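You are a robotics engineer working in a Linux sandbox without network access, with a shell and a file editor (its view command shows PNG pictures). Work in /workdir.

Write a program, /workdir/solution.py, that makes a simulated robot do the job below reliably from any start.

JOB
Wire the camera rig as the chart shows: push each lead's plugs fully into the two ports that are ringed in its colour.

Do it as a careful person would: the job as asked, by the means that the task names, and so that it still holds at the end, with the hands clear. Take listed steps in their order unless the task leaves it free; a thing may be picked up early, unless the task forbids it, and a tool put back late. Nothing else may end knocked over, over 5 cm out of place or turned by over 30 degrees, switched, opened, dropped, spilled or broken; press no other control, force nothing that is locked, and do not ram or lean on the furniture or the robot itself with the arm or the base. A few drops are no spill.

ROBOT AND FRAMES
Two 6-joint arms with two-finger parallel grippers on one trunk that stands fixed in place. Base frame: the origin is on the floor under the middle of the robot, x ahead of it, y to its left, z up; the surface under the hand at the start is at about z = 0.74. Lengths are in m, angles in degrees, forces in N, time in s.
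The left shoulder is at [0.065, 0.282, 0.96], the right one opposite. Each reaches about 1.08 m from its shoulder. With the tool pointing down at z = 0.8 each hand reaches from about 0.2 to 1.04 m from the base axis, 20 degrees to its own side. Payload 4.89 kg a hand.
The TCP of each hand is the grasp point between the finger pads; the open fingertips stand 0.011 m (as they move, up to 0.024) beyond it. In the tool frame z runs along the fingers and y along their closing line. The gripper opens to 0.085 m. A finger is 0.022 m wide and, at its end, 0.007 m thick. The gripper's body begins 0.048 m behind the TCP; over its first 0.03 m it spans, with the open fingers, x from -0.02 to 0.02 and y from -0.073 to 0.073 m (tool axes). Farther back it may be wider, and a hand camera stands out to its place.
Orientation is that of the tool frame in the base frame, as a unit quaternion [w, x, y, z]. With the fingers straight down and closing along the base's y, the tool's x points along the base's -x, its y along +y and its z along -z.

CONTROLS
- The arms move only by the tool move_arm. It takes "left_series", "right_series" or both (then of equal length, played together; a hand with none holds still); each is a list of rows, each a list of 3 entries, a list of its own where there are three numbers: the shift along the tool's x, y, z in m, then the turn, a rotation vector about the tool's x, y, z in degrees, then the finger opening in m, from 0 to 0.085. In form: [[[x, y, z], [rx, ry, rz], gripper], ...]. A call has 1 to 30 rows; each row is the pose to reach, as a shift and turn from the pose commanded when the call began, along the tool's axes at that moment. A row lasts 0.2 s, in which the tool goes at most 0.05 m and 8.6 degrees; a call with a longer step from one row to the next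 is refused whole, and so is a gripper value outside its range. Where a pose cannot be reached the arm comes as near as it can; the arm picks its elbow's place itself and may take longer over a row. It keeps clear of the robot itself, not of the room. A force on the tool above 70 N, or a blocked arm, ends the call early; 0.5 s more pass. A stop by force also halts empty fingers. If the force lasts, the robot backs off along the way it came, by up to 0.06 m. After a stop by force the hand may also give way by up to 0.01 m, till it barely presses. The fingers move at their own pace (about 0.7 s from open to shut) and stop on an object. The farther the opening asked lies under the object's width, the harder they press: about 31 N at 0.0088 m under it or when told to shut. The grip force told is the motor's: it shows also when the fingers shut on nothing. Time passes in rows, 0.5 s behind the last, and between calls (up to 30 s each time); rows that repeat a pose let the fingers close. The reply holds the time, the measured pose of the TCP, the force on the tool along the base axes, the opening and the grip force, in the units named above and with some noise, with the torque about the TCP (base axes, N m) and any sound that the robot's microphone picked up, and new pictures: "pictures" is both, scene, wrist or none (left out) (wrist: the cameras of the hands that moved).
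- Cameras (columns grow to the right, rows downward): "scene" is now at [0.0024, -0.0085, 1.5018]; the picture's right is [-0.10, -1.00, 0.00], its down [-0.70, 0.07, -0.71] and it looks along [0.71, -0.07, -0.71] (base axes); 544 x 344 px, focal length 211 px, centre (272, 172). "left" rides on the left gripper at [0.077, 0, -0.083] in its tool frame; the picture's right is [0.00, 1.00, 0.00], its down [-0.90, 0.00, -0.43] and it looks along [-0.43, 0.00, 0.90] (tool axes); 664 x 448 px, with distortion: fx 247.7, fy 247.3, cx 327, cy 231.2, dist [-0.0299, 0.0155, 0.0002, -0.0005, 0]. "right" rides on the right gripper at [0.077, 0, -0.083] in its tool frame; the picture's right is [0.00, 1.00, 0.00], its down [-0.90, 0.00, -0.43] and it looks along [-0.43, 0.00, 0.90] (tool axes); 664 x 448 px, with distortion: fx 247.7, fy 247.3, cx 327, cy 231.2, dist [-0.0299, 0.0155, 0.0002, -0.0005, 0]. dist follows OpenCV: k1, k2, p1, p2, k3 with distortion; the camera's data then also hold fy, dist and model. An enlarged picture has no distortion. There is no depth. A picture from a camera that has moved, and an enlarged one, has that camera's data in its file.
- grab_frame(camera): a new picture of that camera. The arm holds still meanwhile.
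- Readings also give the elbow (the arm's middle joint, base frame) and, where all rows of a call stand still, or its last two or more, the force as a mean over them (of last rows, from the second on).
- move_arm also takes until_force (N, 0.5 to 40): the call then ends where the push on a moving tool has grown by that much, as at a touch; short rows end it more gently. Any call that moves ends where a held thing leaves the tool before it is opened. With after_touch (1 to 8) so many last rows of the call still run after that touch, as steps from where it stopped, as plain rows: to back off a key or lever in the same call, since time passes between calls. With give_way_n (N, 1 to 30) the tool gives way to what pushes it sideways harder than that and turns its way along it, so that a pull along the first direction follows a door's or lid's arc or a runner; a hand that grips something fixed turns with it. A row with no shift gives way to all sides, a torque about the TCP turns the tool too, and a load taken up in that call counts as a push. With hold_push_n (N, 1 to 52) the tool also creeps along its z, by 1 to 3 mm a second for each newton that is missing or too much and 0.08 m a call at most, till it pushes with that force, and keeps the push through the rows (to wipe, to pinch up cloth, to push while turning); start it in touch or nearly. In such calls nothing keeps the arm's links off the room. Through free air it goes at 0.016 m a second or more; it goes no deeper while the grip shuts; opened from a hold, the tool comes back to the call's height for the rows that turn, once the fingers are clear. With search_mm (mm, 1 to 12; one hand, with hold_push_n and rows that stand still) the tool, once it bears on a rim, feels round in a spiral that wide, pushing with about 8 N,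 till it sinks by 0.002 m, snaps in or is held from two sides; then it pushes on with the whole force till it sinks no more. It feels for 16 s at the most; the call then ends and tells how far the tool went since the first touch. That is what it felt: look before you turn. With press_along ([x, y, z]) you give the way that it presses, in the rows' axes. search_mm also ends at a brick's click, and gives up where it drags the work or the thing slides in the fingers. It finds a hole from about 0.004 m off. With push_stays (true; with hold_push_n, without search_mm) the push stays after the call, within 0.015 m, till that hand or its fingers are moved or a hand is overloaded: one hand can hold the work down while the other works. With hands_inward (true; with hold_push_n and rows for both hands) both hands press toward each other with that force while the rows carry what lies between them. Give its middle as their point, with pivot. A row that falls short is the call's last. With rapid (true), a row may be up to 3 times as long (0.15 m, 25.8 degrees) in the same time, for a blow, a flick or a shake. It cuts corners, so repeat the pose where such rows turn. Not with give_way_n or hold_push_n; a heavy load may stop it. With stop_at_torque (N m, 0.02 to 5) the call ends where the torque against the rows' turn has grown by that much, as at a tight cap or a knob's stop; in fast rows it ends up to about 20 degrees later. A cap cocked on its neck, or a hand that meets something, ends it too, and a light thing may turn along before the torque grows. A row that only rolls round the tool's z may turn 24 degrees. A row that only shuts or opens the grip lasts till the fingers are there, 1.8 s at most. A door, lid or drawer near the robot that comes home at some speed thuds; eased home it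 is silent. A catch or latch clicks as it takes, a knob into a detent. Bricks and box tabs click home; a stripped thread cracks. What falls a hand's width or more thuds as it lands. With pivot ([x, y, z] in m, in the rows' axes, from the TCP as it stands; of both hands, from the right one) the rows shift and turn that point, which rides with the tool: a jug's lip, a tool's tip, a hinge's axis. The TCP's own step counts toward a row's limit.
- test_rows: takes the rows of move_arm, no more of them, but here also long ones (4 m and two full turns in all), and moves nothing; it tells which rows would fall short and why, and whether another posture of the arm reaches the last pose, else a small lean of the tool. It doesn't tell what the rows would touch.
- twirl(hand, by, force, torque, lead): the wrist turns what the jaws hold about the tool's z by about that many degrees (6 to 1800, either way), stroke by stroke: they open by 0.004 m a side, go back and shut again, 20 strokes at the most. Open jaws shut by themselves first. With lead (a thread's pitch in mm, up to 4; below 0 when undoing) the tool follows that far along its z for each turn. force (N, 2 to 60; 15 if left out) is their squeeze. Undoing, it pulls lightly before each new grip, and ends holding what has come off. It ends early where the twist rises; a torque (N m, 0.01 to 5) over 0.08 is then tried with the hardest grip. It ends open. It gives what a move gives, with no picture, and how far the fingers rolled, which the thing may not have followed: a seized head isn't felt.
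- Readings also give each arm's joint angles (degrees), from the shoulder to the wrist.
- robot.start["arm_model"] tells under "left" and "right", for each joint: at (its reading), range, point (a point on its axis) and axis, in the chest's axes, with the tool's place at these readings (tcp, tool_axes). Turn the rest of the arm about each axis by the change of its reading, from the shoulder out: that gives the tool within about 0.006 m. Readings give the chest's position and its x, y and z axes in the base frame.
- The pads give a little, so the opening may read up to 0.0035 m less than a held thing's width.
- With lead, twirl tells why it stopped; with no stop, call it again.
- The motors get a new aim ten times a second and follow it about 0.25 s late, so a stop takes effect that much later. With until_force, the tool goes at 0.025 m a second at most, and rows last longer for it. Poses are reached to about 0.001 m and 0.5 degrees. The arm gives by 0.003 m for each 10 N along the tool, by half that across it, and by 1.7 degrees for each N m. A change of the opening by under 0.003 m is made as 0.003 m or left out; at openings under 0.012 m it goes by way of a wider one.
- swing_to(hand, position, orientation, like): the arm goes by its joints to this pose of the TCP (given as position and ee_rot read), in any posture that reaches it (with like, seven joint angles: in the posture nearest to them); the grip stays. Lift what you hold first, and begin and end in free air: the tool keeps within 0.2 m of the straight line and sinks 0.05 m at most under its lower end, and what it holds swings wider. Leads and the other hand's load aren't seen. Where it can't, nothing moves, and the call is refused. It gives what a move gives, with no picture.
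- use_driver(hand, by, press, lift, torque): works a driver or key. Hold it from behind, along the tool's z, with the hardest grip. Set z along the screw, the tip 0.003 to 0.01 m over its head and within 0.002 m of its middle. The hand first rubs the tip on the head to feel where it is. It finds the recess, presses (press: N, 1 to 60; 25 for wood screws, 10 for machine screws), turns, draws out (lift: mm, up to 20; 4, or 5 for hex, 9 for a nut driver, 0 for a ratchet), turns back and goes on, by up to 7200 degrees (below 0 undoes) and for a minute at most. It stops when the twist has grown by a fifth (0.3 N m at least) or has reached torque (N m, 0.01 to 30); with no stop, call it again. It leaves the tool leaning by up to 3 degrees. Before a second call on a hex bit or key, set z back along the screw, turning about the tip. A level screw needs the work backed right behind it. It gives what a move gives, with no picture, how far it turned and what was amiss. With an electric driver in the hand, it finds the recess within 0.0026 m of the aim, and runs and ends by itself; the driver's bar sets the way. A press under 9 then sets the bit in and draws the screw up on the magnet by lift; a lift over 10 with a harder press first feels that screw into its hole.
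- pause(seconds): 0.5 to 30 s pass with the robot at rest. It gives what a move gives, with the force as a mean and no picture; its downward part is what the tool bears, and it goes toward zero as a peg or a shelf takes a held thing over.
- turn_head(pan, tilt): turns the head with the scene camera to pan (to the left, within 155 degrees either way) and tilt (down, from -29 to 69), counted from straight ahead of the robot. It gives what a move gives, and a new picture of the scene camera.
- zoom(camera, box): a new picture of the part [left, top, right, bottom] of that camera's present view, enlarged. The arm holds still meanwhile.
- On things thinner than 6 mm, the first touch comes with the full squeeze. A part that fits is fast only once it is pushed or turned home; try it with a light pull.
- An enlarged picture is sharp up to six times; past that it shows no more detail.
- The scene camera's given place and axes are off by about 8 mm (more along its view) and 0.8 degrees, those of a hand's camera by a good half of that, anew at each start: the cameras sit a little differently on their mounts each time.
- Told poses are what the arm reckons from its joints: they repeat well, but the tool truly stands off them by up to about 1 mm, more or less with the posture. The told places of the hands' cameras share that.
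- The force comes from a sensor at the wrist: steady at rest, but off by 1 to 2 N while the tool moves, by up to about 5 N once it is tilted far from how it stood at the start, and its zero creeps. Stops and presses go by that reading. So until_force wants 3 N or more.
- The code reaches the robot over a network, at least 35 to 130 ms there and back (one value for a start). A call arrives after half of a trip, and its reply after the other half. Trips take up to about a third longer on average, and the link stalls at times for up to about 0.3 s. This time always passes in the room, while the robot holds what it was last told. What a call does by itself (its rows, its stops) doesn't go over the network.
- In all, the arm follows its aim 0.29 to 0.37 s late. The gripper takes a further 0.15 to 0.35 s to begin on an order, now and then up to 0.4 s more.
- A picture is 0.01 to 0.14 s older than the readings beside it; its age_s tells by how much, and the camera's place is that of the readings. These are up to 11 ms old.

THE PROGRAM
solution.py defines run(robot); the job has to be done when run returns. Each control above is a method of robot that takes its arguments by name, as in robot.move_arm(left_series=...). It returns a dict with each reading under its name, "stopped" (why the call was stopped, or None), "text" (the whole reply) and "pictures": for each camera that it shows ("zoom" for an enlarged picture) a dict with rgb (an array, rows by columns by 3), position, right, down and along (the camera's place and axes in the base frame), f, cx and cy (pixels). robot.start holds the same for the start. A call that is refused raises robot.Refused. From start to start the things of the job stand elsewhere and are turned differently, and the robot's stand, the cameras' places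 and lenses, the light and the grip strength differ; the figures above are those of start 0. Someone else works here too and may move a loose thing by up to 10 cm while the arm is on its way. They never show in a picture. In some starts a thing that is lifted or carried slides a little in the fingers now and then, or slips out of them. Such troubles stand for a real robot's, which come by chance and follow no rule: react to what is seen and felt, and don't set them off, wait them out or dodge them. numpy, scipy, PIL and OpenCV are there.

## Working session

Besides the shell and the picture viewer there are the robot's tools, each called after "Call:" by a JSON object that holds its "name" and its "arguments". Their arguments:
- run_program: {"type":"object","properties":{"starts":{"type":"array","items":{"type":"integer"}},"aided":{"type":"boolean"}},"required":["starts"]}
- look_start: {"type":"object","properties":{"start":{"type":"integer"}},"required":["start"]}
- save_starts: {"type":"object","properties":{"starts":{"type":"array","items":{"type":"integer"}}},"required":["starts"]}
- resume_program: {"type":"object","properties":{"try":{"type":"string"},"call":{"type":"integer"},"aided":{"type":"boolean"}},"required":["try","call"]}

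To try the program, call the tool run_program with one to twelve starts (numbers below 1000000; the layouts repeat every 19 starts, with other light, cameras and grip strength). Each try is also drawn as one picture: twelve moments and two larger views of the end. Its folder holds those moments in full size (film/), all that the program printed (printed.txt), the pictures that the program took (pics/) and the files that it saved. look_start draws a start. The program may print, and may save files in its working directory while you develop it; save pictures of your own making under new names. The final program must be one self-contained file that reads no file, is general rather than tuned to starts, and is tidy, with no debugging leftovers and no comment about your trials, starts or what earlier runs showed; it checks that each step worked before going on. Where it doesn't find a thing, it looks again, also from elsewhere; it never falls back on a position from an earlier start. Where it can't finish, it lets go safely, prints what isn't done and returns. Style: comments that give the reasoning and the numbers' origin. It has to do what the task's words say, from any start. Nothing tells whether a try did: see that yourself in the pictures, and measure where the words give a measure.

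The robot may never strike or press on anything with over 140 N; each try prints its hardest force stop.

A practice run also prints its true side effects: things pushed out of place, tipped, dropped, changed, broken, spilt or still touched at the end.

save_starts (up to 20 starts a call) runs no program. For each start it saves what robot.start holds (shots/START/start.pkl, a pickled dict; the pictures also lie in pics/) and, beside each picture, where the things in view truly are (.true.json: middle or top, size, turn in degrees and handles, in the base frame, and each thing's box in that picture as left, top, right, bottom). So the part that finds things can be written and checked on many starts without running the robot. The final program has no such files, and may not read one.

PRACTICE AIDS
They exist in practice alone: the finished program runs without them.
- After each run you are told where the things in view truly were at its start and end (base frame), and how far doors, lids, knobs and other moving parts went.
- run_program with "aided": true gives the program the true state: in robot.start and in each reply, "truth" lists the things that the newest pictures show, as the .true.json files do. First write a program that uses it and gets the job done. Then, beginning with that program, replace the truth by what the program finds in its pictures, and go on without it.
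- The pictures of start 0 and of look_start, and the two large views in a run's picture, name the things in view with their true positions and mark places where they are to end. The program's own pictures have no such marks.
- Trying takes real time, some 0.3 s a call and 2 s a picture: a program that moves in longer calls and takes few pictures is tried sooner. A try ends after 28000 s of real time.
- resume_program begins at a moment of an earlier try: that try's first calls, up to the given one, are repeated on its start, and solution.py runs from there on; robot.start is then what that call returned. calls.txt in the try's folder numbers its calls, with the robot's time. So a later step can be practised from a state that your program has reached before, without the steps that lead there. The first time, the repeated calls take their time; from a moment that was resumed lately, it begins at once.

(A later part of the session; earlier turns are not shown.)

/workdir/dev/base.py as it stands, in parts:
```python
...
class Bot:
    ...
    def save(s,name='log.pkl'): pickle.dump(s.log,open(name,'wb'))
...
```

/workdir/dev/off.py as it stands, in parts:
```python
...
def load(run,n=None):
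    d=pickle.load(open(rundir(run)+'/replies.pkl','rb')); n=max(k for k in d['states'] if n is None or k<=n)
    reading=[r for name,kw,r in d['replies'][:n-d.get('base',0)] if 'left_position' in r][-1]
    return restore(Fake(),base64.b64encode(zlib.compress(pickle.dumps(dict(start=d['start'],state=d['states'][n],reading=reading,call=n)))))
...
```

```bash
cd /workdir; sed -n 1,290p src/d_job.py
```

```text
# ---------------------------------------------------------------- taking a plug

class Clutter:
    """How high things stand round a plug that lies at `pose`, as far as one picture tells."""

    def __init__(self, view, plug, pose, table, reach):
        def laid(mask, z):
            return view.from_above(mask, np.r_[pose.p[:2], z], reach, 0.001)[0] > 0.5

        def disc(size):
            return cv2.getStructuringElement(cv2.MORPH_ELLIPSE, (size, size))

        def wider_than(cells, size):
            return cv2.morphologyEx(cells.astype(np.uint8), cv2.MORPH_OPEN, disc(size))

        # Other leads are taken to lie as high as this plug: a cord reaches 2 mm over its axis and
        # a plug 8. The plug itself, swollen by 1.5 mm for the blur, is no obstacle.
        level = pose.place(-UP * BODY / 2)[2]
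        coloured = np.max([view.mask(colour) for colour in COLOURS], 0)
        own = [(pose.place(part)[:, None] + around(0, 0.0015)).reshape(-1, 3) for part in plug.parts]
        leads = laid(view.without(coloured, own), level)
        # A tray's rim is as beige as its floor, but it is the 4 mm that border on the mat.
        rim = table + RIM_HEIGHT
        mat = wider_than(laid(view.mask("mat"), rim), 3)
        tray = wider_than(~laid(coloured, rim) & (mat == 0), 3)
        rims = cv2.morphologyEx(tray & cv2.dilate(mat, disc(9)), cv2.MORPH_CLOSE, disc(9))
        dark = wider_than(laid((view.hsv[..., 2] > 0.15).astype(np.float32), rim) == 0, 5)
        self.tops = np.max([wider_than(leads, 2) * (level + 0.002), wider_than(leads, 8) * (level + 0.008),
                            (rims | dark) * rim], 0).astype(np.float32)
        self.corner = pose.p[:2] - reach

    def depth(self, points):
        """How deep the points would stick in those things, as a root mean square."""
        cells = np.clip(np.round((points[:, :2] - self.corner) / 0.001), 0, len(self.tops) - 1)
        return np.sqrt(np.mean(np.maximum(0, self.tops[tuple(cells.astype(int).T)] - points[:, 2]) ** 2))


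class Grasp:
    """A way to take a loose plug, with the tool tilted from above it toward its cord."""

    FREE = 0.0003       # the depth in clutter that a graze of the fingers' very edge comes to

    def __init__(self, plug, pose, tilt, back, flipped=False):
        """`back` is how far behind the face the middle of the pads' contact lies. The camera is
        on the side of the tip; a flipped grasp has the tool turned half round."""
        axis = pose.R[:, 2]
        ahead = -axis if flipped else axis
        across = unit(np.cross(ahead, UP))
        over = np.cross(across, ahead)
        sin, cos, tan = (f(np.radians(tilt)) for f in (np.sin, np.cos, np.tan))
        axes = np.c_[cos * ahead + sin * over, across, sin * ahead - cos * over]
        body = pose.place(plug.parts[0]) - pose.p
        self.width = np.ptp(body @ across)
        # The pads' lowest corner goes to 1.5 mm over what the plug lies on.
        depth = min(np.max(body @ over), 0.007) - 0.0015
        side, tan = (1 if tilt >= 0 else -1), max(abs(tan), 1e-6)
        contact = -depth * tan, min(depth / tan, 2 * PAD_X / cos - depth * tan)
        corner = pose.p - back * axis - side * np.mean(contact) * ahead - depth * over
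        self.tool = Pose(corner - axes @ [-side * PAD_X, 0, PAD_Z], axes)
        self.opening = self.width + 0.007
        self.held = self.tool.inverse() @ pose
        self.tilt, self.back = tilt, back

    def fingertips(self):
        """Points on the undersides of the fingers, all along their way from open to shut."""
        edge = [(x, PAD_Z) for x in np.linspace(-PAD_X, PAD_X, 9)]
        edge += [(x, PAD_Z - up) for x in (-PAD_X, PAD_X) for up in (0.003, 0.006, 0.009, 0.012)]
        sides = np.arange(self.width / 2 + 0.001, self.opening / 2 + 0.008, 0.0015)
        return self.tool.place([(x, y, z) for x, z in edge for y in (*sides, *-sides)])


def spare(held):
    """How far the pads stay off the port's face when a plug that is held like that is home."""
    return -held.local([[PAD_X, 0, PAD_Z], [-PAD_X, 0, PAD_Z]])[:, 2].max()


# ---------------------------------------------------------------- the job

class Job:
    HOVER = 0.018       # of the tip over the port while it is aimed: its ring still shows whole

    def __init__(self, robot):
        self.robot = robot
        self.hands = left, right = Hand(robot, "left"), Hand(robot, "right")
        left.other, right.other = right, left
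        self.plugs = {colour: Plug(colour) for colour in COLOURS}
        self.rig = self.room = None
        self.done = set()                   # the ports whose plugs were felt or seen to be home
        self.lay_by = None                  # where the plug in hand can be put down again
        self.lay_bys = {colour: [] for colour in COLOURS}       # where plugs were moved to so far

    def set_rig(self, rig):
        self.rig, self.room = rig, Room(rig)
        for hand in self.hands:
            hand.room = self.room

    # ------------------------------------------------------------ survey

    def first_looks(self):
        """Pictures in which to look for the rig, each from another place."""
        scene = self.robot.start["pictures"]["scene"]
        reach = [(x, y, TABLE_GUESS) for x in (0.5, 1.0) for y in (-0.35, 0.4)]
        yield enlarge(self.robot, "scene", scene, camera_pose(scene), reach)
        for hand in self.hands:             # back and up from the start, which is free air
            hand.follow([Pose([0.45, hand.sign * 0.2, 1.12], tool_axes(0, 20))], FULLY_OPEN)
            yield hand.look(reach)
        yield enlarge(self.robot, "scene", scene, camera_pose(scene), reach)

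    def survey(self):
        """Find the rig, measure its ports and both hand cameras' mounts, and find the walls."""
        looks = (ring_blobs(view, TABLE_GUESS + HUB_HEIGHT + 0.005) for view in self.first_looks())
        rings = next(filter(None, map(ring_rows, looks)), None)
        if rings is None:
            raise Setback("the rig's rings are not to be seen")
        self.set_rig(Rig(rings))
        middle, views = self.rig.rings().mean(0), []
        # Turns about two axes show where a camera sits on its hand; near and far views show the
        # scale. These four (inward yaw, lean, distance, sideways) settle it to about 0.5 mm.
        for hand in self.hands:
            for yaw, lean, distance, aside in ((-30, 12, 0.2, 0.1), (0, 55, 0.21, -0.03),
                                               (70, 35, 0.23, 0), (0, 25, 0.42, 0)):
                target = middle + [0, hand.sign * aside, 0]
                poses = (hand.viewpoint(target, -hand.sign * yaw, lean + more, distance)
                         for more in (0, 10, 20))
                pose = next((p for p in poses if hand.room_for(p, FULLY_OPEN) > 0.04), None)
                if pose:
                    hand.go(pose, FULLY_OPEN)
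                    views.append(hand.look(np.concatenate([around(r, 0.035) for r in self.rig.rings()])))
            hand.park()
        mounts = self.rig.calibrate(views)
        self.set_rig(self.rig)
        note("rig", self.rig.pose.p.round(4), heading(self.rig.pose.R[:, 0]).round(2))  #DEV
        for hand in self.hands:
            hand.mount_error = mounts[hand.side]
            self.room.see_side(self.overview(hand), hand.side)
        return self.rig

    def overview(self, hand, x=-0.03, y=0.31):
        """A picture of the table about this place of the rig's frame, y to the hand's side."""
        target = self.room.frame.place([x, hand.sign * y, -HUB_HEIGHT])
        poses = (hand.viewpoint(target, 0, lean, 0.27) for lean in (-5, 5, 15, 25))
        pose = next((pose for pose in poses if hand.room_for(pose, FULLY_OPEN) > 0.02), None)
        if pose is None:
            raise Setback("the hand cannot get over the table to look")
        hand.other.park()                   # before or after, as the arms let each other by
        hand.go(pose, FULLY_OPEN)
        hand.other.park()
        return hand.look()

    def find_rig(self, hand):
        """See if the rig still stands where it stood, from far enough to take in 10 cm round it."""
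        middle = self.rig.rings().mean(0)
        for pose in (hand.home(), *(hand.viewpoint(middle, -hand.sign * yaw, lean, 0.36)
                                    for yaw, lean in ((0, 25), (40, 35)))):
            hand.go(pose, FULLY_OPEN)
            view = hand.look(around(middle, np.array([0.17, 0.24, 0])))
            if self.rig.register([view]) or self.rig.find_again(view):
                return
        raise Setback("the rig's rings are not to be seen")

    # ------------------------------------------------------------ finding a loose plug

    def loose_blobs(self, view, plug):
        """Where the view shows blobs like this colour's plugs, other than rings and chart."""
        hidden = []
        for key in ((plug.colour, "hub"), (plug.colour, "device")):
            ring = self.rig.port(key) + circle(RING_RADIUS + 0.002, 12)
            standing = self.rig.port(key) + around(UP * 0.02, np.array([0.01, 0.01, 0.02]))
            hidden += [ring, standing] if key in self.rig.plugged else [ring]
        blobs = plug.blobs(view, view.at_height(view.centre, self.rig.table() + 0.01), 0.33, hidden)
        return [blob for blob in blobs if self.room.frame.local(blob)[0] < CHART_FOOT + 0.02]

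    def loose_plug(self, plug):
        """A hand that sees a loose plug of the colour, its wide and close pictures, and the pose.

        The search begins on the side of the lead's device, and then goes over the whole table.
        """
        first = self.hands[int(self.rig.ports[plug.colour, "device"][1] < 0)]
        for hand, x, y in ((first, -0.03, 0.31), (first, -0.03, 0.06), (first.other, -0.03, 0.25),
                           (first, 0.08, 0.12), (first.other, 0.08, 0.08), (first, 0.1, 0.36),
                           (first, -0.15, 0.2)):
            wide = self.overview(hand, x, y)
            # Of a lead's two plugs the inner one goes first: the outer one is then dragged less
            # near to the tray's inner rim.
            for blob in sorted(self.loose_blobs(wide, plug)[:3], key=lambda blob: hand.sign * blob[1]):
                view = hand.look(around(blob, np.array([0.045, 0.045, 0.003])))
                pose, share = plug.fit_lying([view], blob, self.rig.table())
                note("lying", plug.colour, hand.side, describe(self, pose), "share %.2f" % share)  #DEV
                if share > 0.5:
                    return hand, wide, view, pose
        raise Setback("no loose plug of the colour is to be seen")

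    # ------------------------------------------------------------ choosing a grasp

    def seat(self, hand, plug, key, held):
        """The tool pose in which the plug, held like that, is home in the port; or None."""
        if spare(held) < 0.0003:
            return None
        yaws = (0, 180) if plug.flat else range(-180, 180, 5)
        tools = [self.rig.home(key, yaw) @ held.inverse() for yaw in yaws]
        # The hand comes from the front if it can, else from its own side.
        front = self.rig.pose.R @ turn(UP, -hand.sign)[:, 1]
        return next((tool for tool in sorted(tools, key=lambda tool: -tool.R[:, 1] @ front)[:25]
                     if all(hand.room_for(tool.shifted(UP * up), plug.width) > 0.003
                            for up in (0.008, plug.tip + self.HOVER))), None)

    @staticmethod
    def reaches(hand, grasp):
        return min(hand.room_for(grasp.tool.shifted(UP * up), grasp.opening) for up in (0.004, 0.02)) > 0.004

    def ready_grasp(self, hand, plug, key, pose, clutter, choosy=True):
        """The best grasp that leaves the plug ready for its port; or None.

        With a tilt under 40 degrees the camera all but touches the rig at the port. Such grasps,
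        and those that graze something, are a last resort.
        """
        depth, least_tilt = (Grasp.FREE, 40) if choosy else (np.inf, 30)
        grasps = [Grasp(plug, pose, tilt, back) for tilt in range(least_tilt, 61, 5)
                  for back in np.arange(0.013, 0.0235, 0.001)]
        rated = [(clutter.depth(g.fingertips()), g) for g in grasps if spare(g.held) > 0.003]
        rated.sort(key=lambda r: r[0] / 0.0001 + abs(r[1].tilt - 50) / 10 + abs(spare(r[1].held) - 0.005) / 0.003)
        unfit = set()                       # tilts with which the hand cannot get to the port
        for met, grasp in rated:
            if met <= depth and grasp.tilt not in unfit and self.reaches(hand, grasp):
                # The cord may swivel the plug in the fingers by some 6 degrees, either way.
                if all(self.seat(hand, plug, key, Grasp(plug, pose, grasp.tilt + swivel, 0.024).held)
                       for swivel in (-6, 6)):
                    note("ready grasp tilt", grasp.tilt, "back %.1f spare %.1f depth %.2f" % (grasp.back * 1000, spare(grasp.held) * 1000, met * 1000))  #DEV
                    return grasp
                unfit.add(grasp.tilt)
        return None

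    def any_grasp(self, hand, plug, pose, clutter, depth=Grasp.FREE):
        """The best free grasp that merely lifts the plug; or None."""
        grasps = [Grasp(plug, pose, tilt, back, flipped) for tilt in (0, 20, -20, 40, -40)
                  for back in np.arange(0.004, 0.025, 0.002) for flipped in (False, True)]
        rated = [(clutter.depth(grasp.fingertips()), grasp) for grasp in grasps]
        rated.sort(key=lambda r: r[0] / 0.0001 + abs(r[1].tilt) / 40 + abs(r[1].back - BODY / 2) / 0.006
                   + r[1].tool.R[0, 0])
        grasp = next((grasp for met, grasp in rated if met <= depth and self.reaches(hand, grasp)), None)
        note("any grasp", grasp and (grasp.tilt, round(grasp.back * 1000), round(clutter.depth(grasp.fingertips()) * 1000, 2)), "least depth %.2f" % (min(r[0] for r in rated) * 1000))  #DEV
        return grasp

    # ------------------------------------------------------------ picking up and putting down

    def pick(self, plug, key):
        """Get a plug of the colour into a hand, held ready for the port; gives that hand."""
        for turns_left in (3, 2, 1, 0):
            hand, wide, view, pose = self.loose_plug(plug)
            clutter = Clutter(view, plug, pose, self.rig.table(), 0.05)
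            grasp = (self.ready_grasp(hand, plug, key, pose, clutter, turns_left > 0)
                     or self.any_grasp(hand, plug, pose, clutter, np.inf))
            if grasp is None:
                raise Setback("the plug lies where the hand cannot take it")
            pose = self.look_closer(hand, plug, view, pose, grasp)
            clutter = Clutter(view, plug, pose, self.rig.table(), 0.05)
            grasp = self.ready_grasp(hand, plug, key, pose, clutter, turns_left > 0)
            if grasp:
                self.take(hand, plug, grasp)
                self.lay_by = pose
                return hand
            # It lies out of reach, turned the wrong way or against something: move it first.
            grasp = self.any_grasp(hand, plug, pose, clutter, Grasp.FREE if turns_left % 2 else np.inf)
            if grasp:
                self.lay_by = self.free_spot(hand, plug, wide, pose, grasp.held)
                self.take(hand, plug, grasp)
                self.put_down(hand)
            else:
                self.rake(hand, plug, pose, clutter)
        raise Setback("the plug does not come to lie so that it can be taken")

    def look_closer(self, hand, plug, view, pose, grasp):
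        """A second look, from close by, gives the height and shows if the plug is still there."""
        poses = (grasp.tool.shifted(up * UP - back * grasp.tool.R[:, 2])
                 for back, up in ((0.06, 0), (0.04, 0.015), (0.02, 0.03), (0, 0.04)))
        hand.go(next((p for p in poses if hand.room_for(p, grasp.opening + 0.02) > 0.008),
                     grasp.tool.shifted(UP * 0.02)), grasp.opening + 0.02)
        middle = pose.place(-UP * BODY / 2)
        near = hand.look(around(middle, np.array([0.035, 0.035, 0.003])))
        pose, share = plug.fit_lying([view, near], middle, self.rig.table())
        note("lying2", plug.colour, describe(self, pose), "share %.2f" % share)  #DEV
        if share < 0.45:
            raise Setback("the plug does not lie as it was seen")
        return pose

    def take(self, hand, plug, grasp):
        hand.go(grasp.tool.shifted(UP * 0.016), grasp.opening)
        # The plug's height is seen only to 2 mm or so, so the fingers feel for what it lies on.
```

```bash
cd /workdir; sed -n 290,510p src/d_job.py; cat src/e_run.py
```

```text
        # The plug's height is seen only to 2 mm or so, so the fingers feel for what it lies on.
        # A touch that comes too soon may be the sensor's noise, and counts only if it comes twice.
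        for _ in range(2):
            short = hand.lower(grasp.tool.shifted(-UP * 0.003)) - 0.003
            if short < 0.002:
                break
        note("descent short %.1f" % (short * 1000), "miss", ((hand.pose.p - grasp.tool.p) * 1000).round(1), "z %.1f" % ((hand.pose.p[2] - grasp.tool.p[2] + grasp.fingertips()[:, 2].min() - self.rig.table()) * 1000), hand.force)  #DEV
        if short > 0.0035:
            hand.follow([hand.aim.shifted(UP * 0.03)])
            raise Setback("the fingers met something over the plug")
        hand.send([hand.aim.shifted(UP * 0.0012)])
        hand.send([hand.aim], 0)
        # The gap tells which sides are gripped, and whether a cord is caught too.
        gap = hand.gap
        flat = abs(gap - plug.width) < 0.0012
        if not flat and abs(gap - plug.thickness) > 0.0012:
            hand.let_go(grasp.opening, UP * 0.03)
            raise Setback(f"the fingers shut to {gap * 1000:.0f} mm, which is not the plug's size")
        seen = hand.pose.inverse() @ grasp.tool @ grasp.held
        axis, closing = unit(seen.R[:, 2] * [1, 0, 1]), np.eye(3)[1]
        hand.plug = plug
        hand.held = plug.frame(seen.p * [1, 0, 1], axis, closing if flat else np.cross(closing, axis))
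        hand.move([hand.aim.shifted(UP * 0.02)])

    def laying(self, hand, held, spot):
        """The tool pose that lays a plug, held like that, at the spot; or None.

        It lies level if the hand has room for that, and else is set down tip first.
        """
        level = unit(spot.R[:, 2] * [1, 1, 0])
        own = Plug.frame(held.place(-UP * BODY / 2), held.R[:, 2], np.eye(3)[1])
        for pitch, side in itertools.product((0, 20, 40, 60), (1, -1)):
            across = np.cross(level, UP)
            axis = turn(across, -pitch) @ level
            middle = spot.place(-UP * BODY / 2) - axis[2] * 0.025 * UP
            tool = Plug.frame(middle, axis, side * across) @ own.inverse()
            if tool.R[2, 2] < -0.3 and min(hand.room_for(tool.shifted(UP * up), 0.025) for up in (0.005, 0.03)) > 0.003:
                return tool
        return None

    def free_spot(self, hand, plug, wide, pose, held):
        """A near place, not tried yet, where the plug would lie free and could be taken well."""
        clutter = Clutter(wide, plug, pose, self.rig.table(), 0.3)
        middle = pose.place(-UP * BODY / 2)
        ends = [self.rig.port(end) for end in self.rig.plugged if end[0] == plug.colour]
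        patch = np.array([(0, y, z) for y in np.arange(-0.024, 0.025, 0.002) for z in np.arange(-0.035, 0.02, 0.002)])
        spots = []
        # The part of the table in front of and beside the rig, from the trays' front to their back.
        for x, y in itertools.product(np.arange(-0.14, 0.07, 0.02), np.arange(-0.4, 0.41, 0.02)):
            place = self.room.frame.place([x, y, 0.01 - HUB_HEIGHT])
            # The cord turns a plug that points elsewhere, and drags one over 0.27 m from its end.
            if self.room.clearance(np.array([[*place + UP * 0.02, 0]])) < 0.029 or any(
                    not 0.15 < np.linalg.norm(end - place) < 0.27 for end in ends):
                continue
            axis = -turn(UP, 0.65 * heading(ends[0] - place) if ends else 0)[:, 0]
            spot = plug.frame(place + axis * BODY / 2, axis, np.cross(UP, axis))
            if clutter.depth(spot.place(patch) - UP * 0.005) < Grasp.FREE / 2:
                again = sum(np.linalg.norm(place - tried) < 0.03 for tried in self.lay_bys[plug.colour])
                spots.append((np.linalg.norm(place - middle) + again, place, spot))
        # The plug may come to lie 15 mm farther out and swung by 15 degrees; at best it is within
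        # reach even so.
        for swing, (_, place, spot) in itertools.product((15, 0), sorted(spots, key=lambda spot: spot[0])):
            swung = [Pose(spot.p + [swing / 1000, 0, 0], turn(UP, by) @ spot.R) for by in (-swing, swing)]
            if (all(self.reaches(hand, Grasp(plug, lying, 45, GRIP_BACK)) for lying in swung)
                    and self.laying(hand, held, spot)):
                note("spot", describe(self, spot), swing)  #DEV
                self.lay_bys[plug.colour].append(place)
                return spot
        raise Setback("there is no free place to lay the plug")

    def put_down(self, hand):
        tool = self.laying(hand, hand.held, self.lay_by)
        if tool is None:
            raise Setback("the hand has no room to put the plug down")
        hand.go(tool.shifted(UP * 0.02))
        short = hand.lower(tool.shifted(-UP * 0.004))
        note("put down short %.1f" % (short * 1000))  #DEV
        hand.let_go(hand.gap + 0.008, UP * 0.03)

    def rake(self, hand, plug, pose, clutter):
        """Push a plug off the rim that it lies against, with shut fingers that pass over the rim."""
        grasps = [Grasp(plug, pose, 0, BODY / 2, flipped) for flipped in (False, True)]
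        grasp = min(grasps, key=lambda grasp: grasp.tool.R[0, 0])
        middle, across = pose.place(-UP * BODY / 2), grasp.tool.R[:, 1]
        beside = np.array([(out, along) for out in np.arange(0.007, 0.018, 0.001) for along in (-0.01, 0, 0.01)])
        way = min((across, -across), key=lambda way: clutter.depth(
            middle + beside @ [way, pose.R[:, 2]] - UP * 0.005))
        # Shut, the fingers are 14 mm thick; they start 2 mm off the plug, and touch the rim first.
        start = grasp.tool.shifted(-way * (grasp.width / 2 + 0.009))
        start.p[2] = self.rig.table() + RIM_HEIGHT + PAD_Z
        hand.go(start.shifted(UP * 0.015), 0)
        short = hand.lower(start.shifted(-UP * 0.001))
        hand.follow([hand.aim.shifted(UP * 0.001)])
        hand.follow([hand.aim.shifted(way * 0.027)], speed=0.05, until_force=6)
        note("rake short %.1f" % (short * 1000), "way", way.round(2), hand.force)  #DEV
        hand.follow([hand.aim.shifted(UP * 0.03)])

    # ------------------------------------------------------------ aiming

    def watchpoints(self, hand, key, tool):
        """Poses from which the other hand sees the plug from the side, the best first.

        They lie at least 12 degrees apart, so that what hides the plug from one may not from the next.
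        """
        watcher, target = hand.other, self.rig.port(key) + UP * 0.025
        yaw = heading(np.cross(tool.R[:, 1], UP))
        options = []
        for side, angle, lean, distance in itertools.product(
                (1, -1), (80, 65, 95, 50), (45, 30, 58), (0.25, 0.3, 0.21, 0.36)):
            azimuth = (yaw + side * angle + 180) % 360 - 180
            if -35 < -watcher.sign * azimuth < 115:
                cost = abs(angle - 78) / 15 + abs(45 - lean) / 12 + abs(distance - 0.25) / 0.06
                options.append((cost, watcher.viewpoint(target, azimuth, lean, distance)))
        holder, poses = hand.arm.balls(tool, 0.03), []
        for _, pose in sorted(options, key=lambda option: option[0]):
            if len(poses) < 5 and all(pose.gap_to(other)[1] > 12 for other in poses):
                balls = watcher.arm.balls(pose, FULLY_OPEN)
                if balls is not None and self.room.clearance(balls, holder) > 0.02:
                    poses.append(pose)
        if not poses:
            raise Setback("the other hand finds no place to watch from")
        return poses

    def sight(self, hand, key, watchpoints):
        """Measure the rig's place and how the plug is held, with both hands' cameras.

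        Cords may hide the plug, so side views are added till they show most of one outline.
        """
        port, plug = self.rig.port(key), hand.plug
        points = np.r_[around(port, np.array([0.06, 0.06, 0])),
                       around((hand.pose @ hand.held).p + UP * 0.015, 0.035)]
        sides = []
        for _ in range(3):
            watchpoints.sort(key=lambda pose: not hand.other.route(pose, FULLY_OPEN))
            hand.other.go(watchpoints[0], FULLY_OPEN)
            hand.check_grip()
            sides.append(hand.other.look(points))
            views = [hand.look(points), *sides]
            if self.rig.register(views):
                tool = views[0].told @ hand.mount.inverse()
                pose, share = plug.fit_held(views, Fingers(hand.side, tool, hand.gap), hand.held)
                step = hand.held.step_to(tool.inverse() @ pose)  #DEV
                note("sight", key, "share %.2f" % share, "moved in hand", (step[:3] * 1000).round(1), np.degrees(step[3:]).round(1), "y %.1f spare %.1f" % ((tool.inverse() @ pose).p[1] * 1000, spare(tool.inverse() @ pose) * 1000))  #DEV
                if share > 0.6 + 0.15 * len(sides):
                    hand.held = tool.inverse() @ pose
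                    return
            watchpoints.append(watchpoints.pop(0))
        raise Setback("the plug and its ring could not be made out")

    def aim(self, hand, key, skip):
        """Bring the plug over its port, measure it there, and give the tool's pose for home."""
        hover = watchpoints = None
        for _ in range(5):
            seat = self.seat(hand, hand.plug, key, hand.held)
            if seat is None:
                raise Setback("as the plug is held, the hand cannot bring it to the port")
            wanted = seat.shifted(UP * (hand.plug.tip + self.HOVER))
            if hover and np.all(np.less(hover.gap_to(wanted), (0.006, 8))):
                return seat
            hover = wanted
            hand.go(hover)
            if not watchpoints or hand.clearance(hover, 0.03) < 0.01:
                watchpoints = self.watchpoints(hand, key, hover)
                watchpoints = watchpoints[skip:] + watchpoints[:skip]
            self.sight(hand, key, watchpoints)
        raise Setback("the plug does not stay put in the fingers")

    # ------------------------------------------------------------ pushing home

    @staticmethod
    def steer(hand, seat, drop, force=np.zeros(3)):
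        """Go down by `drop`, and bring the grip back over the hole, since the arm bends under a push.

        What the hole itself pushes the hand aside (0.3 mm for each N) is not fought.
        """
        grip = hand.held.place(-UP * GRIP_BACK)
        off = hand.pose.place(grip) - seat.place(grip) - 0.0003 * force
        axes = seat.R @ hand.pose.R.T @ hand.aim.R
        goal = Pose(hand.aim.place(grip) - [off[0], off[1], drop] - axes @ grip, axes)
        return hand.send([hand.aim.toward(goal, 0.5), goal, goal])

    def push(self, hand, seat):
        """Push the plug home in steps. True if it is; False if it bears on the rim, jams or slips."""
        grip, rest, snapped = hand.held.place(-UP * GRIP_BACK), hand.force, False
        for _ in range(18):
            force = hand.force - rest
            left = (hand.pose.place(grip) - seat.place(grip))[2]
            note("  push left %.1f" % (left * 1000), "off", ((hand.pose.place(grip) - seat.place(grip))[:2] * 1000).round(2), "F", force.round(1), "turn %.2f" % hand.pose.gap_to(seat)[1], "snap" * snapped)  #DEV
            # The plugs snap in at 18 N at most, and nothing resists before the tip is in.
            on_rim = force[2] > 6 and left > hand.plug.tip - 0.0007
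            if (snapped and left < 0.0015) or on_rim or force[2] > 34 or left < -0.002 or hand.lost_plug():
                break
            snapped |= "snap" in self.steer(hand, seat, 0.004, force)["text"]
        hand.ease_off()
        return snapped and left < 0.003

    def insert(self, hand, key):
        plug = hand.plug
        # The plug is least well seen in the pads' plane, so later tries are set off in that plane,
        # by what the tip's chamfer takes up.
        for tries, aside in enumerate((0, 0, 0.0012, -0.0012)):
            seat = self.aim(hand, key, tries)
            seat = seat.shifted(aside * np.cross(UP, seat.R[:, 1]))
            hand.follow([seat.shifted(UP * (plug.tip + 0.004))], speed=0.09)
            self.steer(hand, seat, hand.pose.p[2] - seat.p[2] - plug.tip - 0.0015)
            home = self.push(hand, seat)
            if home or hand.lost_plug():
                hand.let_go(max(hand.gap, plug.thickness) + 0.012, -0.05 * hand.aim.R[:, 2])
                self.rig.plugged.add(key)
                if not home:
                    raise Setback("the plug slipped from the fingers at the port")
                return
            hand.move([hand.aim.shifted(UP * (plug.tip + 0.012))])
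        raise Setback("the plug does not go in")

    # ------------------------------------------------------------ checking

    def inspect(self, keys):
        """Look at these ports. Gives how far each plug stands out, or None if there is none.

        Cords hide a part of each plug, so the views of two places of each hand are fitted
        together, and those of two more places each if some plug still seems amiss.
        """
        views, outs = [], dict.fromkeys(keys)
        for places in (((0, 50), (45, 45)), ((-25, 40), (80, 50))):
            amiss = [key for key, out in outs.items() if not self.is_home(out)]
            for hand in self.hands if amiss else ():
                hand.other.park()
                target = self.rig.pose.place([0.06, hand.sign * 0.03, 0.02])
                points = np.concatenate([around(ring + UP * 0.02, 0.025) for ring in self.rig.rings()])
                for yaw, lean in places:
                    pose = hand.viewpoint(target, -hand.sign * yaw, lean, 0.28)
                    if hand.room_for(pose, FULLY_OPEN) > 0.03:
                        hand.go(pose, FULLY_OPEN)
                        view = hand.look(points)
                        if self.rig.register([view]) or self.rig.find_again(view):
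                            views.append(view)
            for key in amiss:
                out, share = self.plugs[key[0]].fit_standing(views, self.rig.home(key))
                note("standing", key, "out %.1f share %.2f of %d" % (out * 1000, share, len(views)))  #DEV
                # A plug that is there shows a third of its outline, an empty ring under a tenth.
                outs[key] = out if share > 0.14 * len(views) else None
        if keys and len(views) < 2:
            raise Setback("the rig's rings are not to be seen")
        return outs

    @staticmethod
    def is_home(out):
        """A plug that is home is seen up to 1.5 mm out; the catch holds one back from 3.5 mm on."""
        return out is not None and out < 0.0025

    def press_home(self, key, out):
        """Take a plug that stands out of its port by so much, and push it in."""
        plug = self.plugs[key[0]]
        self.rig.plugged.remove(key)
        lying = [plug.frame(np.zeros(3), np.eye(3)[0], across) for across in np.eye(3)[1:]]
        seats = ((hand, self.seat(hand, plug, key, Grasp(plug, pose, tilt, 0.021).held))
                 for tilt in (50, 60, 70) for pose in lying for hand in self.hands)
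        hand, seat = next((pair for pair in seats if pair[1]), (None, None))
        self.rig.plugged.add(key)
        if seat is None:
            raise Setback("no hand can get at the plug")
        tool, back = seat.shifted(UP * out), -0.05 * seat.R[:, 2]
        hand.go(tool.shifted(back), plug.width + 0.012)
        home = False
        if hand.follow([tool], speed=0.05, until_force=6):
            hand.send([hand.aim], 0)
            hand.plug, hand.held = plug, seat.inverse() @ self.rig.home(key)
            home = self.push(hand, seat)
        hand.let_go(plug.width + 0.012, back)
        if not home:
            raise Setback("the plug stands in its port, but does not go home")

    # ------------------------------------------------------------ the whole job

    def order(self):
        """The ports in the order in which they are wired.

        Devices go from the inside out on each side, so that no cord is dragged over a lead that
        is still to come. On the hub the flat plugs go first: they fit only two ways round, so the
        hand may have to come from the side, over ports that are still empty. The inner one leads,
        while no other cord hides it from the side, and the round ones follow from that end.
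        """
        across = {key: port[1] for key, port in self.rig.ports.items()}
        devices = [key for key in across if key[1] == "device"]
        flat = [key for key in across if key[1] == "hub" and self.plugs[key[0]].flat]
        others = [key for key in across if key not in devices + flat]
        return (sorted(devices, key=lambda key: (across[key] < 0, abs(across[key]))),
                sorted(flat, key=lambda key: abs(across[key]))
                + sorted(others, key=lambda key: abs(across[key] - across[flat[0]])))

    def wire(self, key):
        """One try at a port. A plug that stands there already is pushed on, not fetched."""
        out = self.inspect([key])[key] if key in self.rig.plugged else None
        if out is None:
            self.rig.plugged.discard(key)
            hand = self.pick(self.plugs[key[0]], key)
            self.find_rig(hand.other)
            self.insert(hand, key)
        elif not self.is_home(out):
            self.press_home(key, out)
        self.done.add(key)
        note("DONE", key); snapshot(self)  #DEV

    def attempt(self, what, tries, step, *arguments):
        """Try a step so many times, with empty hands each time; gives its result, or None."""
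        for _ in range(tries):
            try:
                return step(*arguments)
            except Setback as setback:
                print(f"{what}: {setback}")
                note("SETBACK", what, setback)  #DEV
                self.free_hands()
                if self.rig: snapshot(self)  #DEV
        return None

    def free_hands(self):
        """Put down what a hand holds; if that fails, let it go where it is."""
        for hand in self.hands:
            try:
                if hand.plug:
                    self.put_down(hand)
            except Setback as setback:
                note("SETBACK in put_down", setback)  #DEV
                hand.let_go(hand.gap + 0.012, UP * 0.03)

    def work(self):
        """Do the job; gives what is not done."""
        if not self.attempt("the survey", 3, self.survey):
            return ["the rig was not found, and nothing is wired"]
        snapshot(self)  #DEV
        for _ in range(3):
            # A port that fails is left for a while, since a plug may lie under another lead.
            for row, tries in itertools.product(self.order(), (4, 2)):
                for key in row:
                    if key not in self.done:
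                        self.attempt(name(key), tries, self.wire, key)
            outs = self.attempt("the last look", 2, self.inspect, self.rig.plugged)
            if outs:
                self.done = {key for key, out in outs.items() if self.is_home(out)}
            if len(self.done) == len(self.rig.ports):
                break
        return ([f"{name(key)} is not home" for key in self.rig.ports if key not in self.done]
                + ["the plugs could not be checked by sight"] * (outs is None))

    def withdraw(self):
        """Take both hands clear of the work."""
        self.free_hands()
        for hand in self.hands * 2 if self.room else ():    # one may have to go before the other
            hand.park()


def name(key):
    return f"the {key[1]}'s {key[0]} plug"


def run(robot):
    job = Job(robot)
    try:
        undone = job.work()
    finally:
        job.withdraw()
    print("Not done: " + "; ".join(undone) + "." if undone else "All twelve plugs are home.")
```

```bash
cd /workdir; ls shots | wc -l; ls runs; cat dev/off.py; cat dev/hooks.py; cat dev/m3.py; cat dev/m4.py; cat dev/ed.py
```

```text
99
002_start1
003_start0
004_start0
005_start0
006_start0
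007_start0
008_start0
009_start0
010_start0
011_start0
011_start11
011_start2
011_start5
012_start1
012_start2
012_start3
012_start4
012_start6
012_start7
012_start8
012_start9
013_start1
013_start10
013_start12
013_start13
013_start14
013_start15
013_start16
013_start17
013_start18
013_start4
013_start7
013_start8
014_start19
014_start22
014_start24
014_start25
014_start27
014_start28
014_start30
014_start37
"""offline helpers: job=load(run,call); view(job,run,num,side)"""
import sys,pickle,time,glob,os,json,zlib,base64
__name__="replay"
src=''.join(open(f).read() for f in sorted(glob.glob('/workdir/src/[a-e]_*.py')))+open('/workdir/dev/hooks.py').read()
exec(compile(src,'src','exec'))
np.set_printoptions(precision=4,suppress=True,linewidth=200)
from PIL import Image
class Fake:
    start=None; Refused=Exception
def rundir(n): return glob.glob("/workdir/runs/%03d_*"%n)[0] if isinstance(n,int) else "/workdir/runs/%03d_start%d"%n
def load(run,n=None):
    d=pickle.load(open(rundir(run)+'/replies.pkl','rb')); n=max(k for k in d['states'] if n is None or k<=n)
    reading=[r for name,kw,r in d['replies'][:n-d.get('base',0)] if 'left_position' in r][-1]
    return restore(Fake(),base64.b64encode(zlib.compress(pickle.dumps(dict(start=d['start'],state=d['states'][n],reading=reading,call=n)))))
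def pic(f):
    d=json.load(open(f+'.json')); d['rgb']=np.array(Image.open(f+'.png').convert('RGB')); return d
def view(job,run,num,side):
    return View(pic(rundir(run)+'/pics/%03d_zoom'%num),side,job.hands[side=='right'].mount_error)
def zooms(run):
    """call number -> (picture number, camera)"""
    d=pickle.load(open(rundir(run)+'/replies.pkl','rb')); fs=sorted(int(os.path.basename(f).split('_')[0]) for f in glob.glob(rundir(run)+'/pics/*_zoom.png'))
    cs=[(i+1+d.get('base',0),kw['camera']) for i,(name,kw,r) in enumerate(d['replies']) if name=='zoom']
    return {c:(f,cam) for (c,cam),f in zip(cs,fs[-len(cs):])}
def at(job,run,call):
    f,cam=zooms(run)[call]; return view(job,run,f,cam)
def showclutter(cl,table,pts=None,k=4):
    im=cv2.applyColorMap(np.clip((cl.tops-table)/0.02*255,0,255).astype(np.uint8),cv2.COLORMAP_VIRIDIS); im=cv2.resize(im,None,fx=k,fy=k,interpolation=0)
    if pts is not None:
        for p in pts:
            if p[2]<table+0.012: cv2.circle(im,tuple((((p[:2]-cl.corner)/0.001+.5)*k)[::-1].astype(int)),1,(0,0,255),-1)
    return im
def draw(plug,views,pose,out,size=400,reach=.032):
    k=len(views)-len(plug.last[0])
    for v,(pts,seen,n),g in zip(views,[([],[],[])]*k+plug.last[0],[[]]*k+plug.last[1]):
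        im=(v.rgb*255).astype(np.uint8).copy(); im=cv2.resize(im,None,fx=3,fy=3)
        for part in plug.parts:
            cv2.polylines(im,[cv2.convexHull((v.project(pose.place(part))*3+1).round().astype(np.int32))],True,(255,255,255),1)
        for s,ok in zip(seen,g): cv2.circle(im,tuple((s*3+1).round().astype(int)),2,(0,0,0) if ok else (255,0,0),-1)
        c=v.project(pose.place(-UP*.010))*3; r=int(v.pixels_per_m(pose.p)*reach*3)
        out.append(cv2.resize(cv2.getRectSubPix(im,(2*r,2*r),tuple(c.astype(float))),(size,size),interpolation=cv2.INTER_AREA))
def sheet(out,cols,f='/workdir/dev/m1.png'):
    while len(out)%cols: out.append(out[0]*0)
    cv2.imwrite(f,np.vstack([np.hstack(out[i:i+cols]) for i in range(0,len(out),cols)])[...,::-1])
def reading(run,call):
    d=pickle.load(open(rundir(run)+'/replies.pkl','rb'))
    return [r for name,kw,r in d['replies'][:call-d.get('base',0)] if 'left_position' in r][-1]
def resight(job,R,call,side,colour,out,flat=True,tilt=45,sides=None):
    h=job.hands[side=='right']; plug=job.plugs[colour]; h.read(reading(R,call))
    views=[at(job,R,call)]+[at(job,R,c) for c in (sides or [call-1])]; job.rig.register(views)
    tool=views[0].told@h.mount.inverse()
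    held=Grasp(plug,plug.frame(np.zeros(3),np.array([-1.,0,0]),np.array([0,1.,0]) if flat else UP),tilt,0.02).held
    pose,share=plug.fit_held(views,Fingers(side,tool,h.gap),held); hd=tool.inverse()@pose
    print(call,'share %.2f'%share,'tip in tool',(hd.place(UP*plug.tip)*1000).round(2),'angle %.1f'%np.degrees(np.arctan2(hd.R[2,2],hd.R[0,2])),'spare %.1f'%(spare(hd)*1000))
    draw(plug,views,pose,out); return pose,views
import pickle, time, base64, zlib, traceback
REPLIES = []
LOG = open("log.txt", "w") if __name__ != "replay" else None
def note(*a):
    line = "%6.1f #%d " % (CLOCK[0], BASE[0] + len(REPLIES)) + " ".join(str(x) for x in a)
    if LOG: LOG.write(line + "\n"); LOG.flush()
    else: print(line)
CLOCK = [0.0]; BASE = [0]
def told(hand, reply, poses):
    CLOCK[0] = reply["clock"]
    if CLOCK[0] > 1500: raise RuntimeError("dev time cap")
    extra = [l for l in reply["text"].split("\n") if not l.startswith(("left_", "right_", "chest", "head", "clock", "left joints allow", "right joints allow"))]
    if reply["stopped"] or extra: note("   call", hand.side, len(poses), (reply["stopped"] or "")[:70], [e[:90] for e in extra if not e.startswith("stopped in")], "F", hand.force, "gap", hand.gap)
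def keep(*a): pass
def describe(job, pose):
    m = pose.place(-UP * BODY / 2); l = job.rig.pose.local(m)
    return "mid %s rig %s tail %.0f pitch %.0f roll %.0f" % (m.round(4), (l[:2] * 1000).round(), heading(-pose.R[:, 2]), np.degrees(np.arcsin(pose.R[2, 2])), np.degrees(np.arcsin(abs(pose.R[2, 1]))))
class Recorder:
    def __init__(s, robot):
        s._r = robot; s.start = robot.start; s.Refused = robot.Refused
    def __getattr__(s, name):
        f = getattr(s._r, name)
        def call(**kw):
            r = f(**kw)
            REPLIES.append((name, kw, {**r, "pictures": {c: {k: v for k, v in p.items() if k != "rgb"} for c, p in r.get("pictures", {}).items()}}))
            return r
        return call
def state_of(job):
    return dict(done=job.done, rig=vars(job.rig).copy(), frame=job.room.frame, sides=dict(job.room.sides),
                hands={h.side: dict(aim=h.aim, opening=h.opening, mount_error=h.mount_error) for h in job.hands})
def plain(o):
    if isinstance(o, Pose): return ("POSE", o.p, o.R)
    if isinstance(o, dict): return {k: plain(v) for k, v in o.items()}
    if isinstance(o, set): return set(o)
    return o
def unplain(o):
    if isinstance(o, tuple) and len(o) == 3 and isinstance(o[0], str) and o[0] == "POSE": return Pose(o[1], o[2])
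    if isinstance(o, dict): return {k: unplain(v) for k, v in o.items()}
    return o
STATES = {}
def snapshot(job): STATES[BASE[0] + len(REPLIES)] = plain(state_of(job))
def restore(robot, blob):
    d = pickle.loads(zlib.decompress(base64.b64decode(blob))); st = unplain(d["state"])
    now = robot.start; start = d["start"]
    for p in start["pictures"].values(): p["rgb"] = np.zeros(p["rgb"], np.uint8)
    robot.start = start
    job = Job(robot); rig = Rig.__new__(Rig); vars(rig).update(st["rig"]); job.set_rig(rig)
    job.room.frame = st["frame"]; job.room.sides = st["sides"]
    for h in job.hands: vars(h).update(st["hands"][h.side]); h.read(d["reading"])
    BASE[0] = d["call"]; job.done = st.get('done', set(rig.plugged)); job.survey = lambda: True
    return job
def dump(robot):
    if LOG:
        start = {**robot.start, "pictures": {c: {**p, "rgb": p["rgb"].shape} for c, p in robot.start["pictures"].items()}}
        pickle.dump(dict(start=start, replies=REPLIES, states=STATES, base=BASE[0]), open("replies.pkl", "wb"))
def run(robot):
    robot=Recorder(robot)
    try:
        job=restore(robot,BLOB) if "BLOB" in globals() else Job(robot)
        undone=job.work(); job.withdraw(); note("MISSING",undone); print(undone or "ALL HOME"); snapshot(job)
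    except Exception: note(traceback.format_exc()); print("CRASH")
    dump(robot)
# dev only: fault injection
import random
def run(robot):
    robot=Recorder(robot)
    rnd=random.Random(int(robot.start["left_position"][0]*1e4)+int(robot.start["right_position"][2]*1e4)+SEED)
    seen={}
    move0,steer0,find0=Hand.move,Job.steer,Job.find_rig
    def drop(hand):
        hand.send([hand.aim],hand.gap+0.01); hand.send([hand.aim]*2); hand.send([hand.aim],0)
    def move(self,path,opening=None):
        if self.plug and self.aim.gap_to(path[-1])[0]>0.06 and rnd.random()<P_CARRY:
            fine=spread([self.aim,*path],0.01,3); k=rnd.randrange(1,len(fine))
            self.follow(fine[1:k+1],None,0.09); drop(self)
            note("INJECT drop",self.plug.colour,"at",(JOB[0].rig.pose.local((self.pose@self.held).p)*1000).round(),"gap",self.gap)
            self.check_grip()
            path=fine[k:]
        return move0(self,path,opening)
    def steer(hand,seat,d,force=np.zeros(3)):
        left=hand.pose.p[2]-seat.p[2]
        if 0.003<left<hand.plug.tip and rnd.random()<P_PUSH:
            hand.ease_off(); drop(hand); note("INJECT slip in push at %.1f"%(left*1000),"gap",hand.gap)
            hand.gap=0; return {"text":""}
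        return steer0(hand,seat,d,force)
    def find_rig(self,hand):
        if rnd.random()<P_RIG:
            a=rnd.uniform(0,6.28); r=rnd.uniform(0.01,0.1); before=self.rig.pose
            self.rig.pose=Pose(before.p+[r*np.cos(a),r*np.sin(a),0],turn(UP,rnd.uniform(-15,15))@before.R)
            note("INJECT rig belief",before.gap_to(self.rig.pose))
            find0(self,hand); note("INJECT rig found",before.gap_to(self.rig.pose))
        else: find0(self,hand)
    Hand.move,Job.steer,Job.find_rig=move,staticmethod(steer),find_rig
    try:
        job=restore(robot,BLOB) if "BLOB" in globals() else Job(robot); JOB.append(job)
        undone=job.work(); job.withdraw(); note("MISSING",undone); print(undone or "ALL HOME"); snapshot(job)
    except Exception: note(traceback.format_exc()); print("CRASH")
    dump(robot)
JOB=[]; SEED=0; P_CARRY=0.25; P_PUSH=0.06; P_RIG=0.25
def edit(path,*pairs):
    s=open('/workdir/src/'+path).read()
    for a,b in zip(pairs[::2],pairs[1::2]):
        assert s.count(a)==1,(s.count(a),a)
        s=s.replace(a,b)
    open('/workdir/src/'+path,'w').write(s)
```

```bash
cd /workdir; ls runs/014_start27 runs/014_start27/pics; python3 -c "
import json
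d=json.load(open('shots/1000/pics/000_scene.true.json'))
for t in d['things']: print(t)
"
```

```text
runs/014_start27:
calls.txt
film
film.png
log.txt
pics
printed.txt
replies.pkl
solution.py

runs/014_start27/pics:
000_left.json
000_left.png
000_right.json
000_right.png
000_scene.json
000_scene.png
001_zoom.json
001_zoom.png
003_zoom.json
003_zoom.png
005_zoom.json
005_zoom.png
006_zoom.json
006_zoom.png
007_zoom.json
007_zoom.png
010_zoom.json
010_zoom.png
012_zoom.json
012_zoom.png
013_zoom.json
013_zoom.png
014_zoom.json
014_zoom.png
016_zoom.json
016_zoom.png
018_zoom.json
018_zoom.png
019_zoom.json
019_zoom.png
{'name': 'blue lead', 'centre': [0.759, 0.515, 0.746], 'corners': [[0.662, 0.532, 0.75], [0.664, 0.492, 0.75], [0.839, 0.504, 0.746], [0.838, 0.532, 0.746]], 'top_z': 0.75, 'box': [167, 160, 188, 186]}
{'name': 'blue plug', 'centre': [0.641, 0.531, 0.75], 'size': [0.016, 0.012, 0.047], 'yaw': -88.0, 'tilt': 90, 'foot_top_z': [0.744, 0.756], 'box': [162, 186, 168, 194]}
{'name': 'blue plug', 'centre': [0.642, 0.491, 0.75], 'size': [0.016, 0.012, 0.047], 'yaw': -88.0, 'tilt': 90, 'foot_top_z': [0.744, 0.756], 'box': [171, 186, 177, 195]}
{'name': 'yellow lead', 'centre': [0.762, 0.433, 0.746], 'corners': [[0.666, 0.45, 0.75], [0.667, 0.41, 0.75], [0.845, 0.425, 0.746], [0.844, 0.453, 0.746]], 'top_z': 0.75, 'box': [186, 160, 204, 186]}
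{'name': 'yellow plug', 'centre': [0.642, 0.449, 0.75], 'size': [0.012, 0.012, 0.052], 'yaw': -88.0, 'tilt': 90, 'foot_top_z': [0.744, 0.756]}
{'name': 'yellow plug', 'centre': [0.643, 0.409, 0.75], 'size': [0.012, 0.012, 0.052], 'yaw': -88.0, 'tilt': 90, 'foot_top_z': [0.744, 0.756]}
{'name': 'purple lead', 'centre': [0.765, 0.351, 0.746], 'corners': [[0.669, 0.368, 0.75], [0.67, 0.328, 0.75], [0.849, 0.343, 0.746], [0.847, 0.371, 0.746]], 'top_z': 0.75, 'box': [204, 160, 220, 187]}
{'name': 'purple plug', 'centre': [0.647, 0.367, 0.75], 'size': [0.012, 0.012, 0.048], 'yaw': -88.0, 'tilt': 90, 'foot_top_z': [0.744, 0.756]}
{'name': 'purple plug', 'centre': [0.648, 0.327, 0.75], 'size': [0.012, 0.012, 0.048], 'yaw': -88.0, 'tilt': 90, 'foot_top_z': [0.744, 0.756]}
{'name': 'red lead', 'centre': [0.759, -0.143, 0.746], 'corners': [[0.663, -0.129, 0.75], [0.665, -0.169, 0.75], [0.84, -0.153, 0.746], [0.841, -0.122, 0.746]], 'top_z': 0.75, 'box': [312, 166, 327, 194]}
{'name': 'red plug', 'centre': [0.641, -0.13, 0.75], 'size': [0.012, 0.012, 0.048], 'yaw': -87.0, 'tilt': 90, 'foot_top_z': [0.744, 0.756]}
{'name': 'red plug', 'centre': [0.643, -0.17, 0.75], 'size': [0.012, 0.012, 0.048], 'yaw': -87.0, 'tilt': 90, 'foot_top_z': [0.744, 0.756]}
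{'name': 'orange lead', 'centre': [0.764, -0.225, 0.746], 'corners': [[0.667, -0.211, 0.75], [0.67, -0.251, 0.75], [0.848, -0.232, 0.746], [0.846, -0.204, 0.746]], 'top_z': 0.75, 'box': [329, 166, 346, 195]}
{'name': 'orange plug', 'centre': [0.643, -0.212, 0.75], 'size': [0.012, 0.012, 0.052], 'yaw': -87.0, 'tilt': 90, 'foot_top_z': [0.744, 0.756]}
{'name': 'orange plug', 'centre': [0.646, -0.252, 0.75], 'size': [0.012, 0.012, 0.052], 'yaw': -87.0, 'tilt': 90, 'foot_top_z': [0.744, 0.756]}
{'name': 'green lead', 'centre': [0.769, -0.307, 0.746], 'corners': [[0.672, -0.293, 0.75], [0.674, -0.333, 0.75], [0.848, -0.322, 0.746], [0.848, -0.289, 0.746]], 'top_z': 0.75, 'box': [347, 167, 365, 195]}
```

```bash
cd /workdir; cat > /tmp/v1.py <<'E'
from PIL import Image
import numpy as np
fs=['runs/014_start27/pics/%s.png'%n for n in ('001_zoom','003_zoom','005_zoom')]
ims=[Image.open(f).convert('RGB') for f in fs]
print([i.size for i in ims])
W=sum(i.size[0] for i in ims); H=max(i.size[1] for i in ims)
o=Image.new('RGB',(W,H)); x=0
for i in ims: o.paste(i,(x,0)); x+=i.size[0]
o.save('dev/m1.png')
E
python3 /tmp/v1.py
```

```text
[(544, 344), (664, 447), (664, 447)]
```

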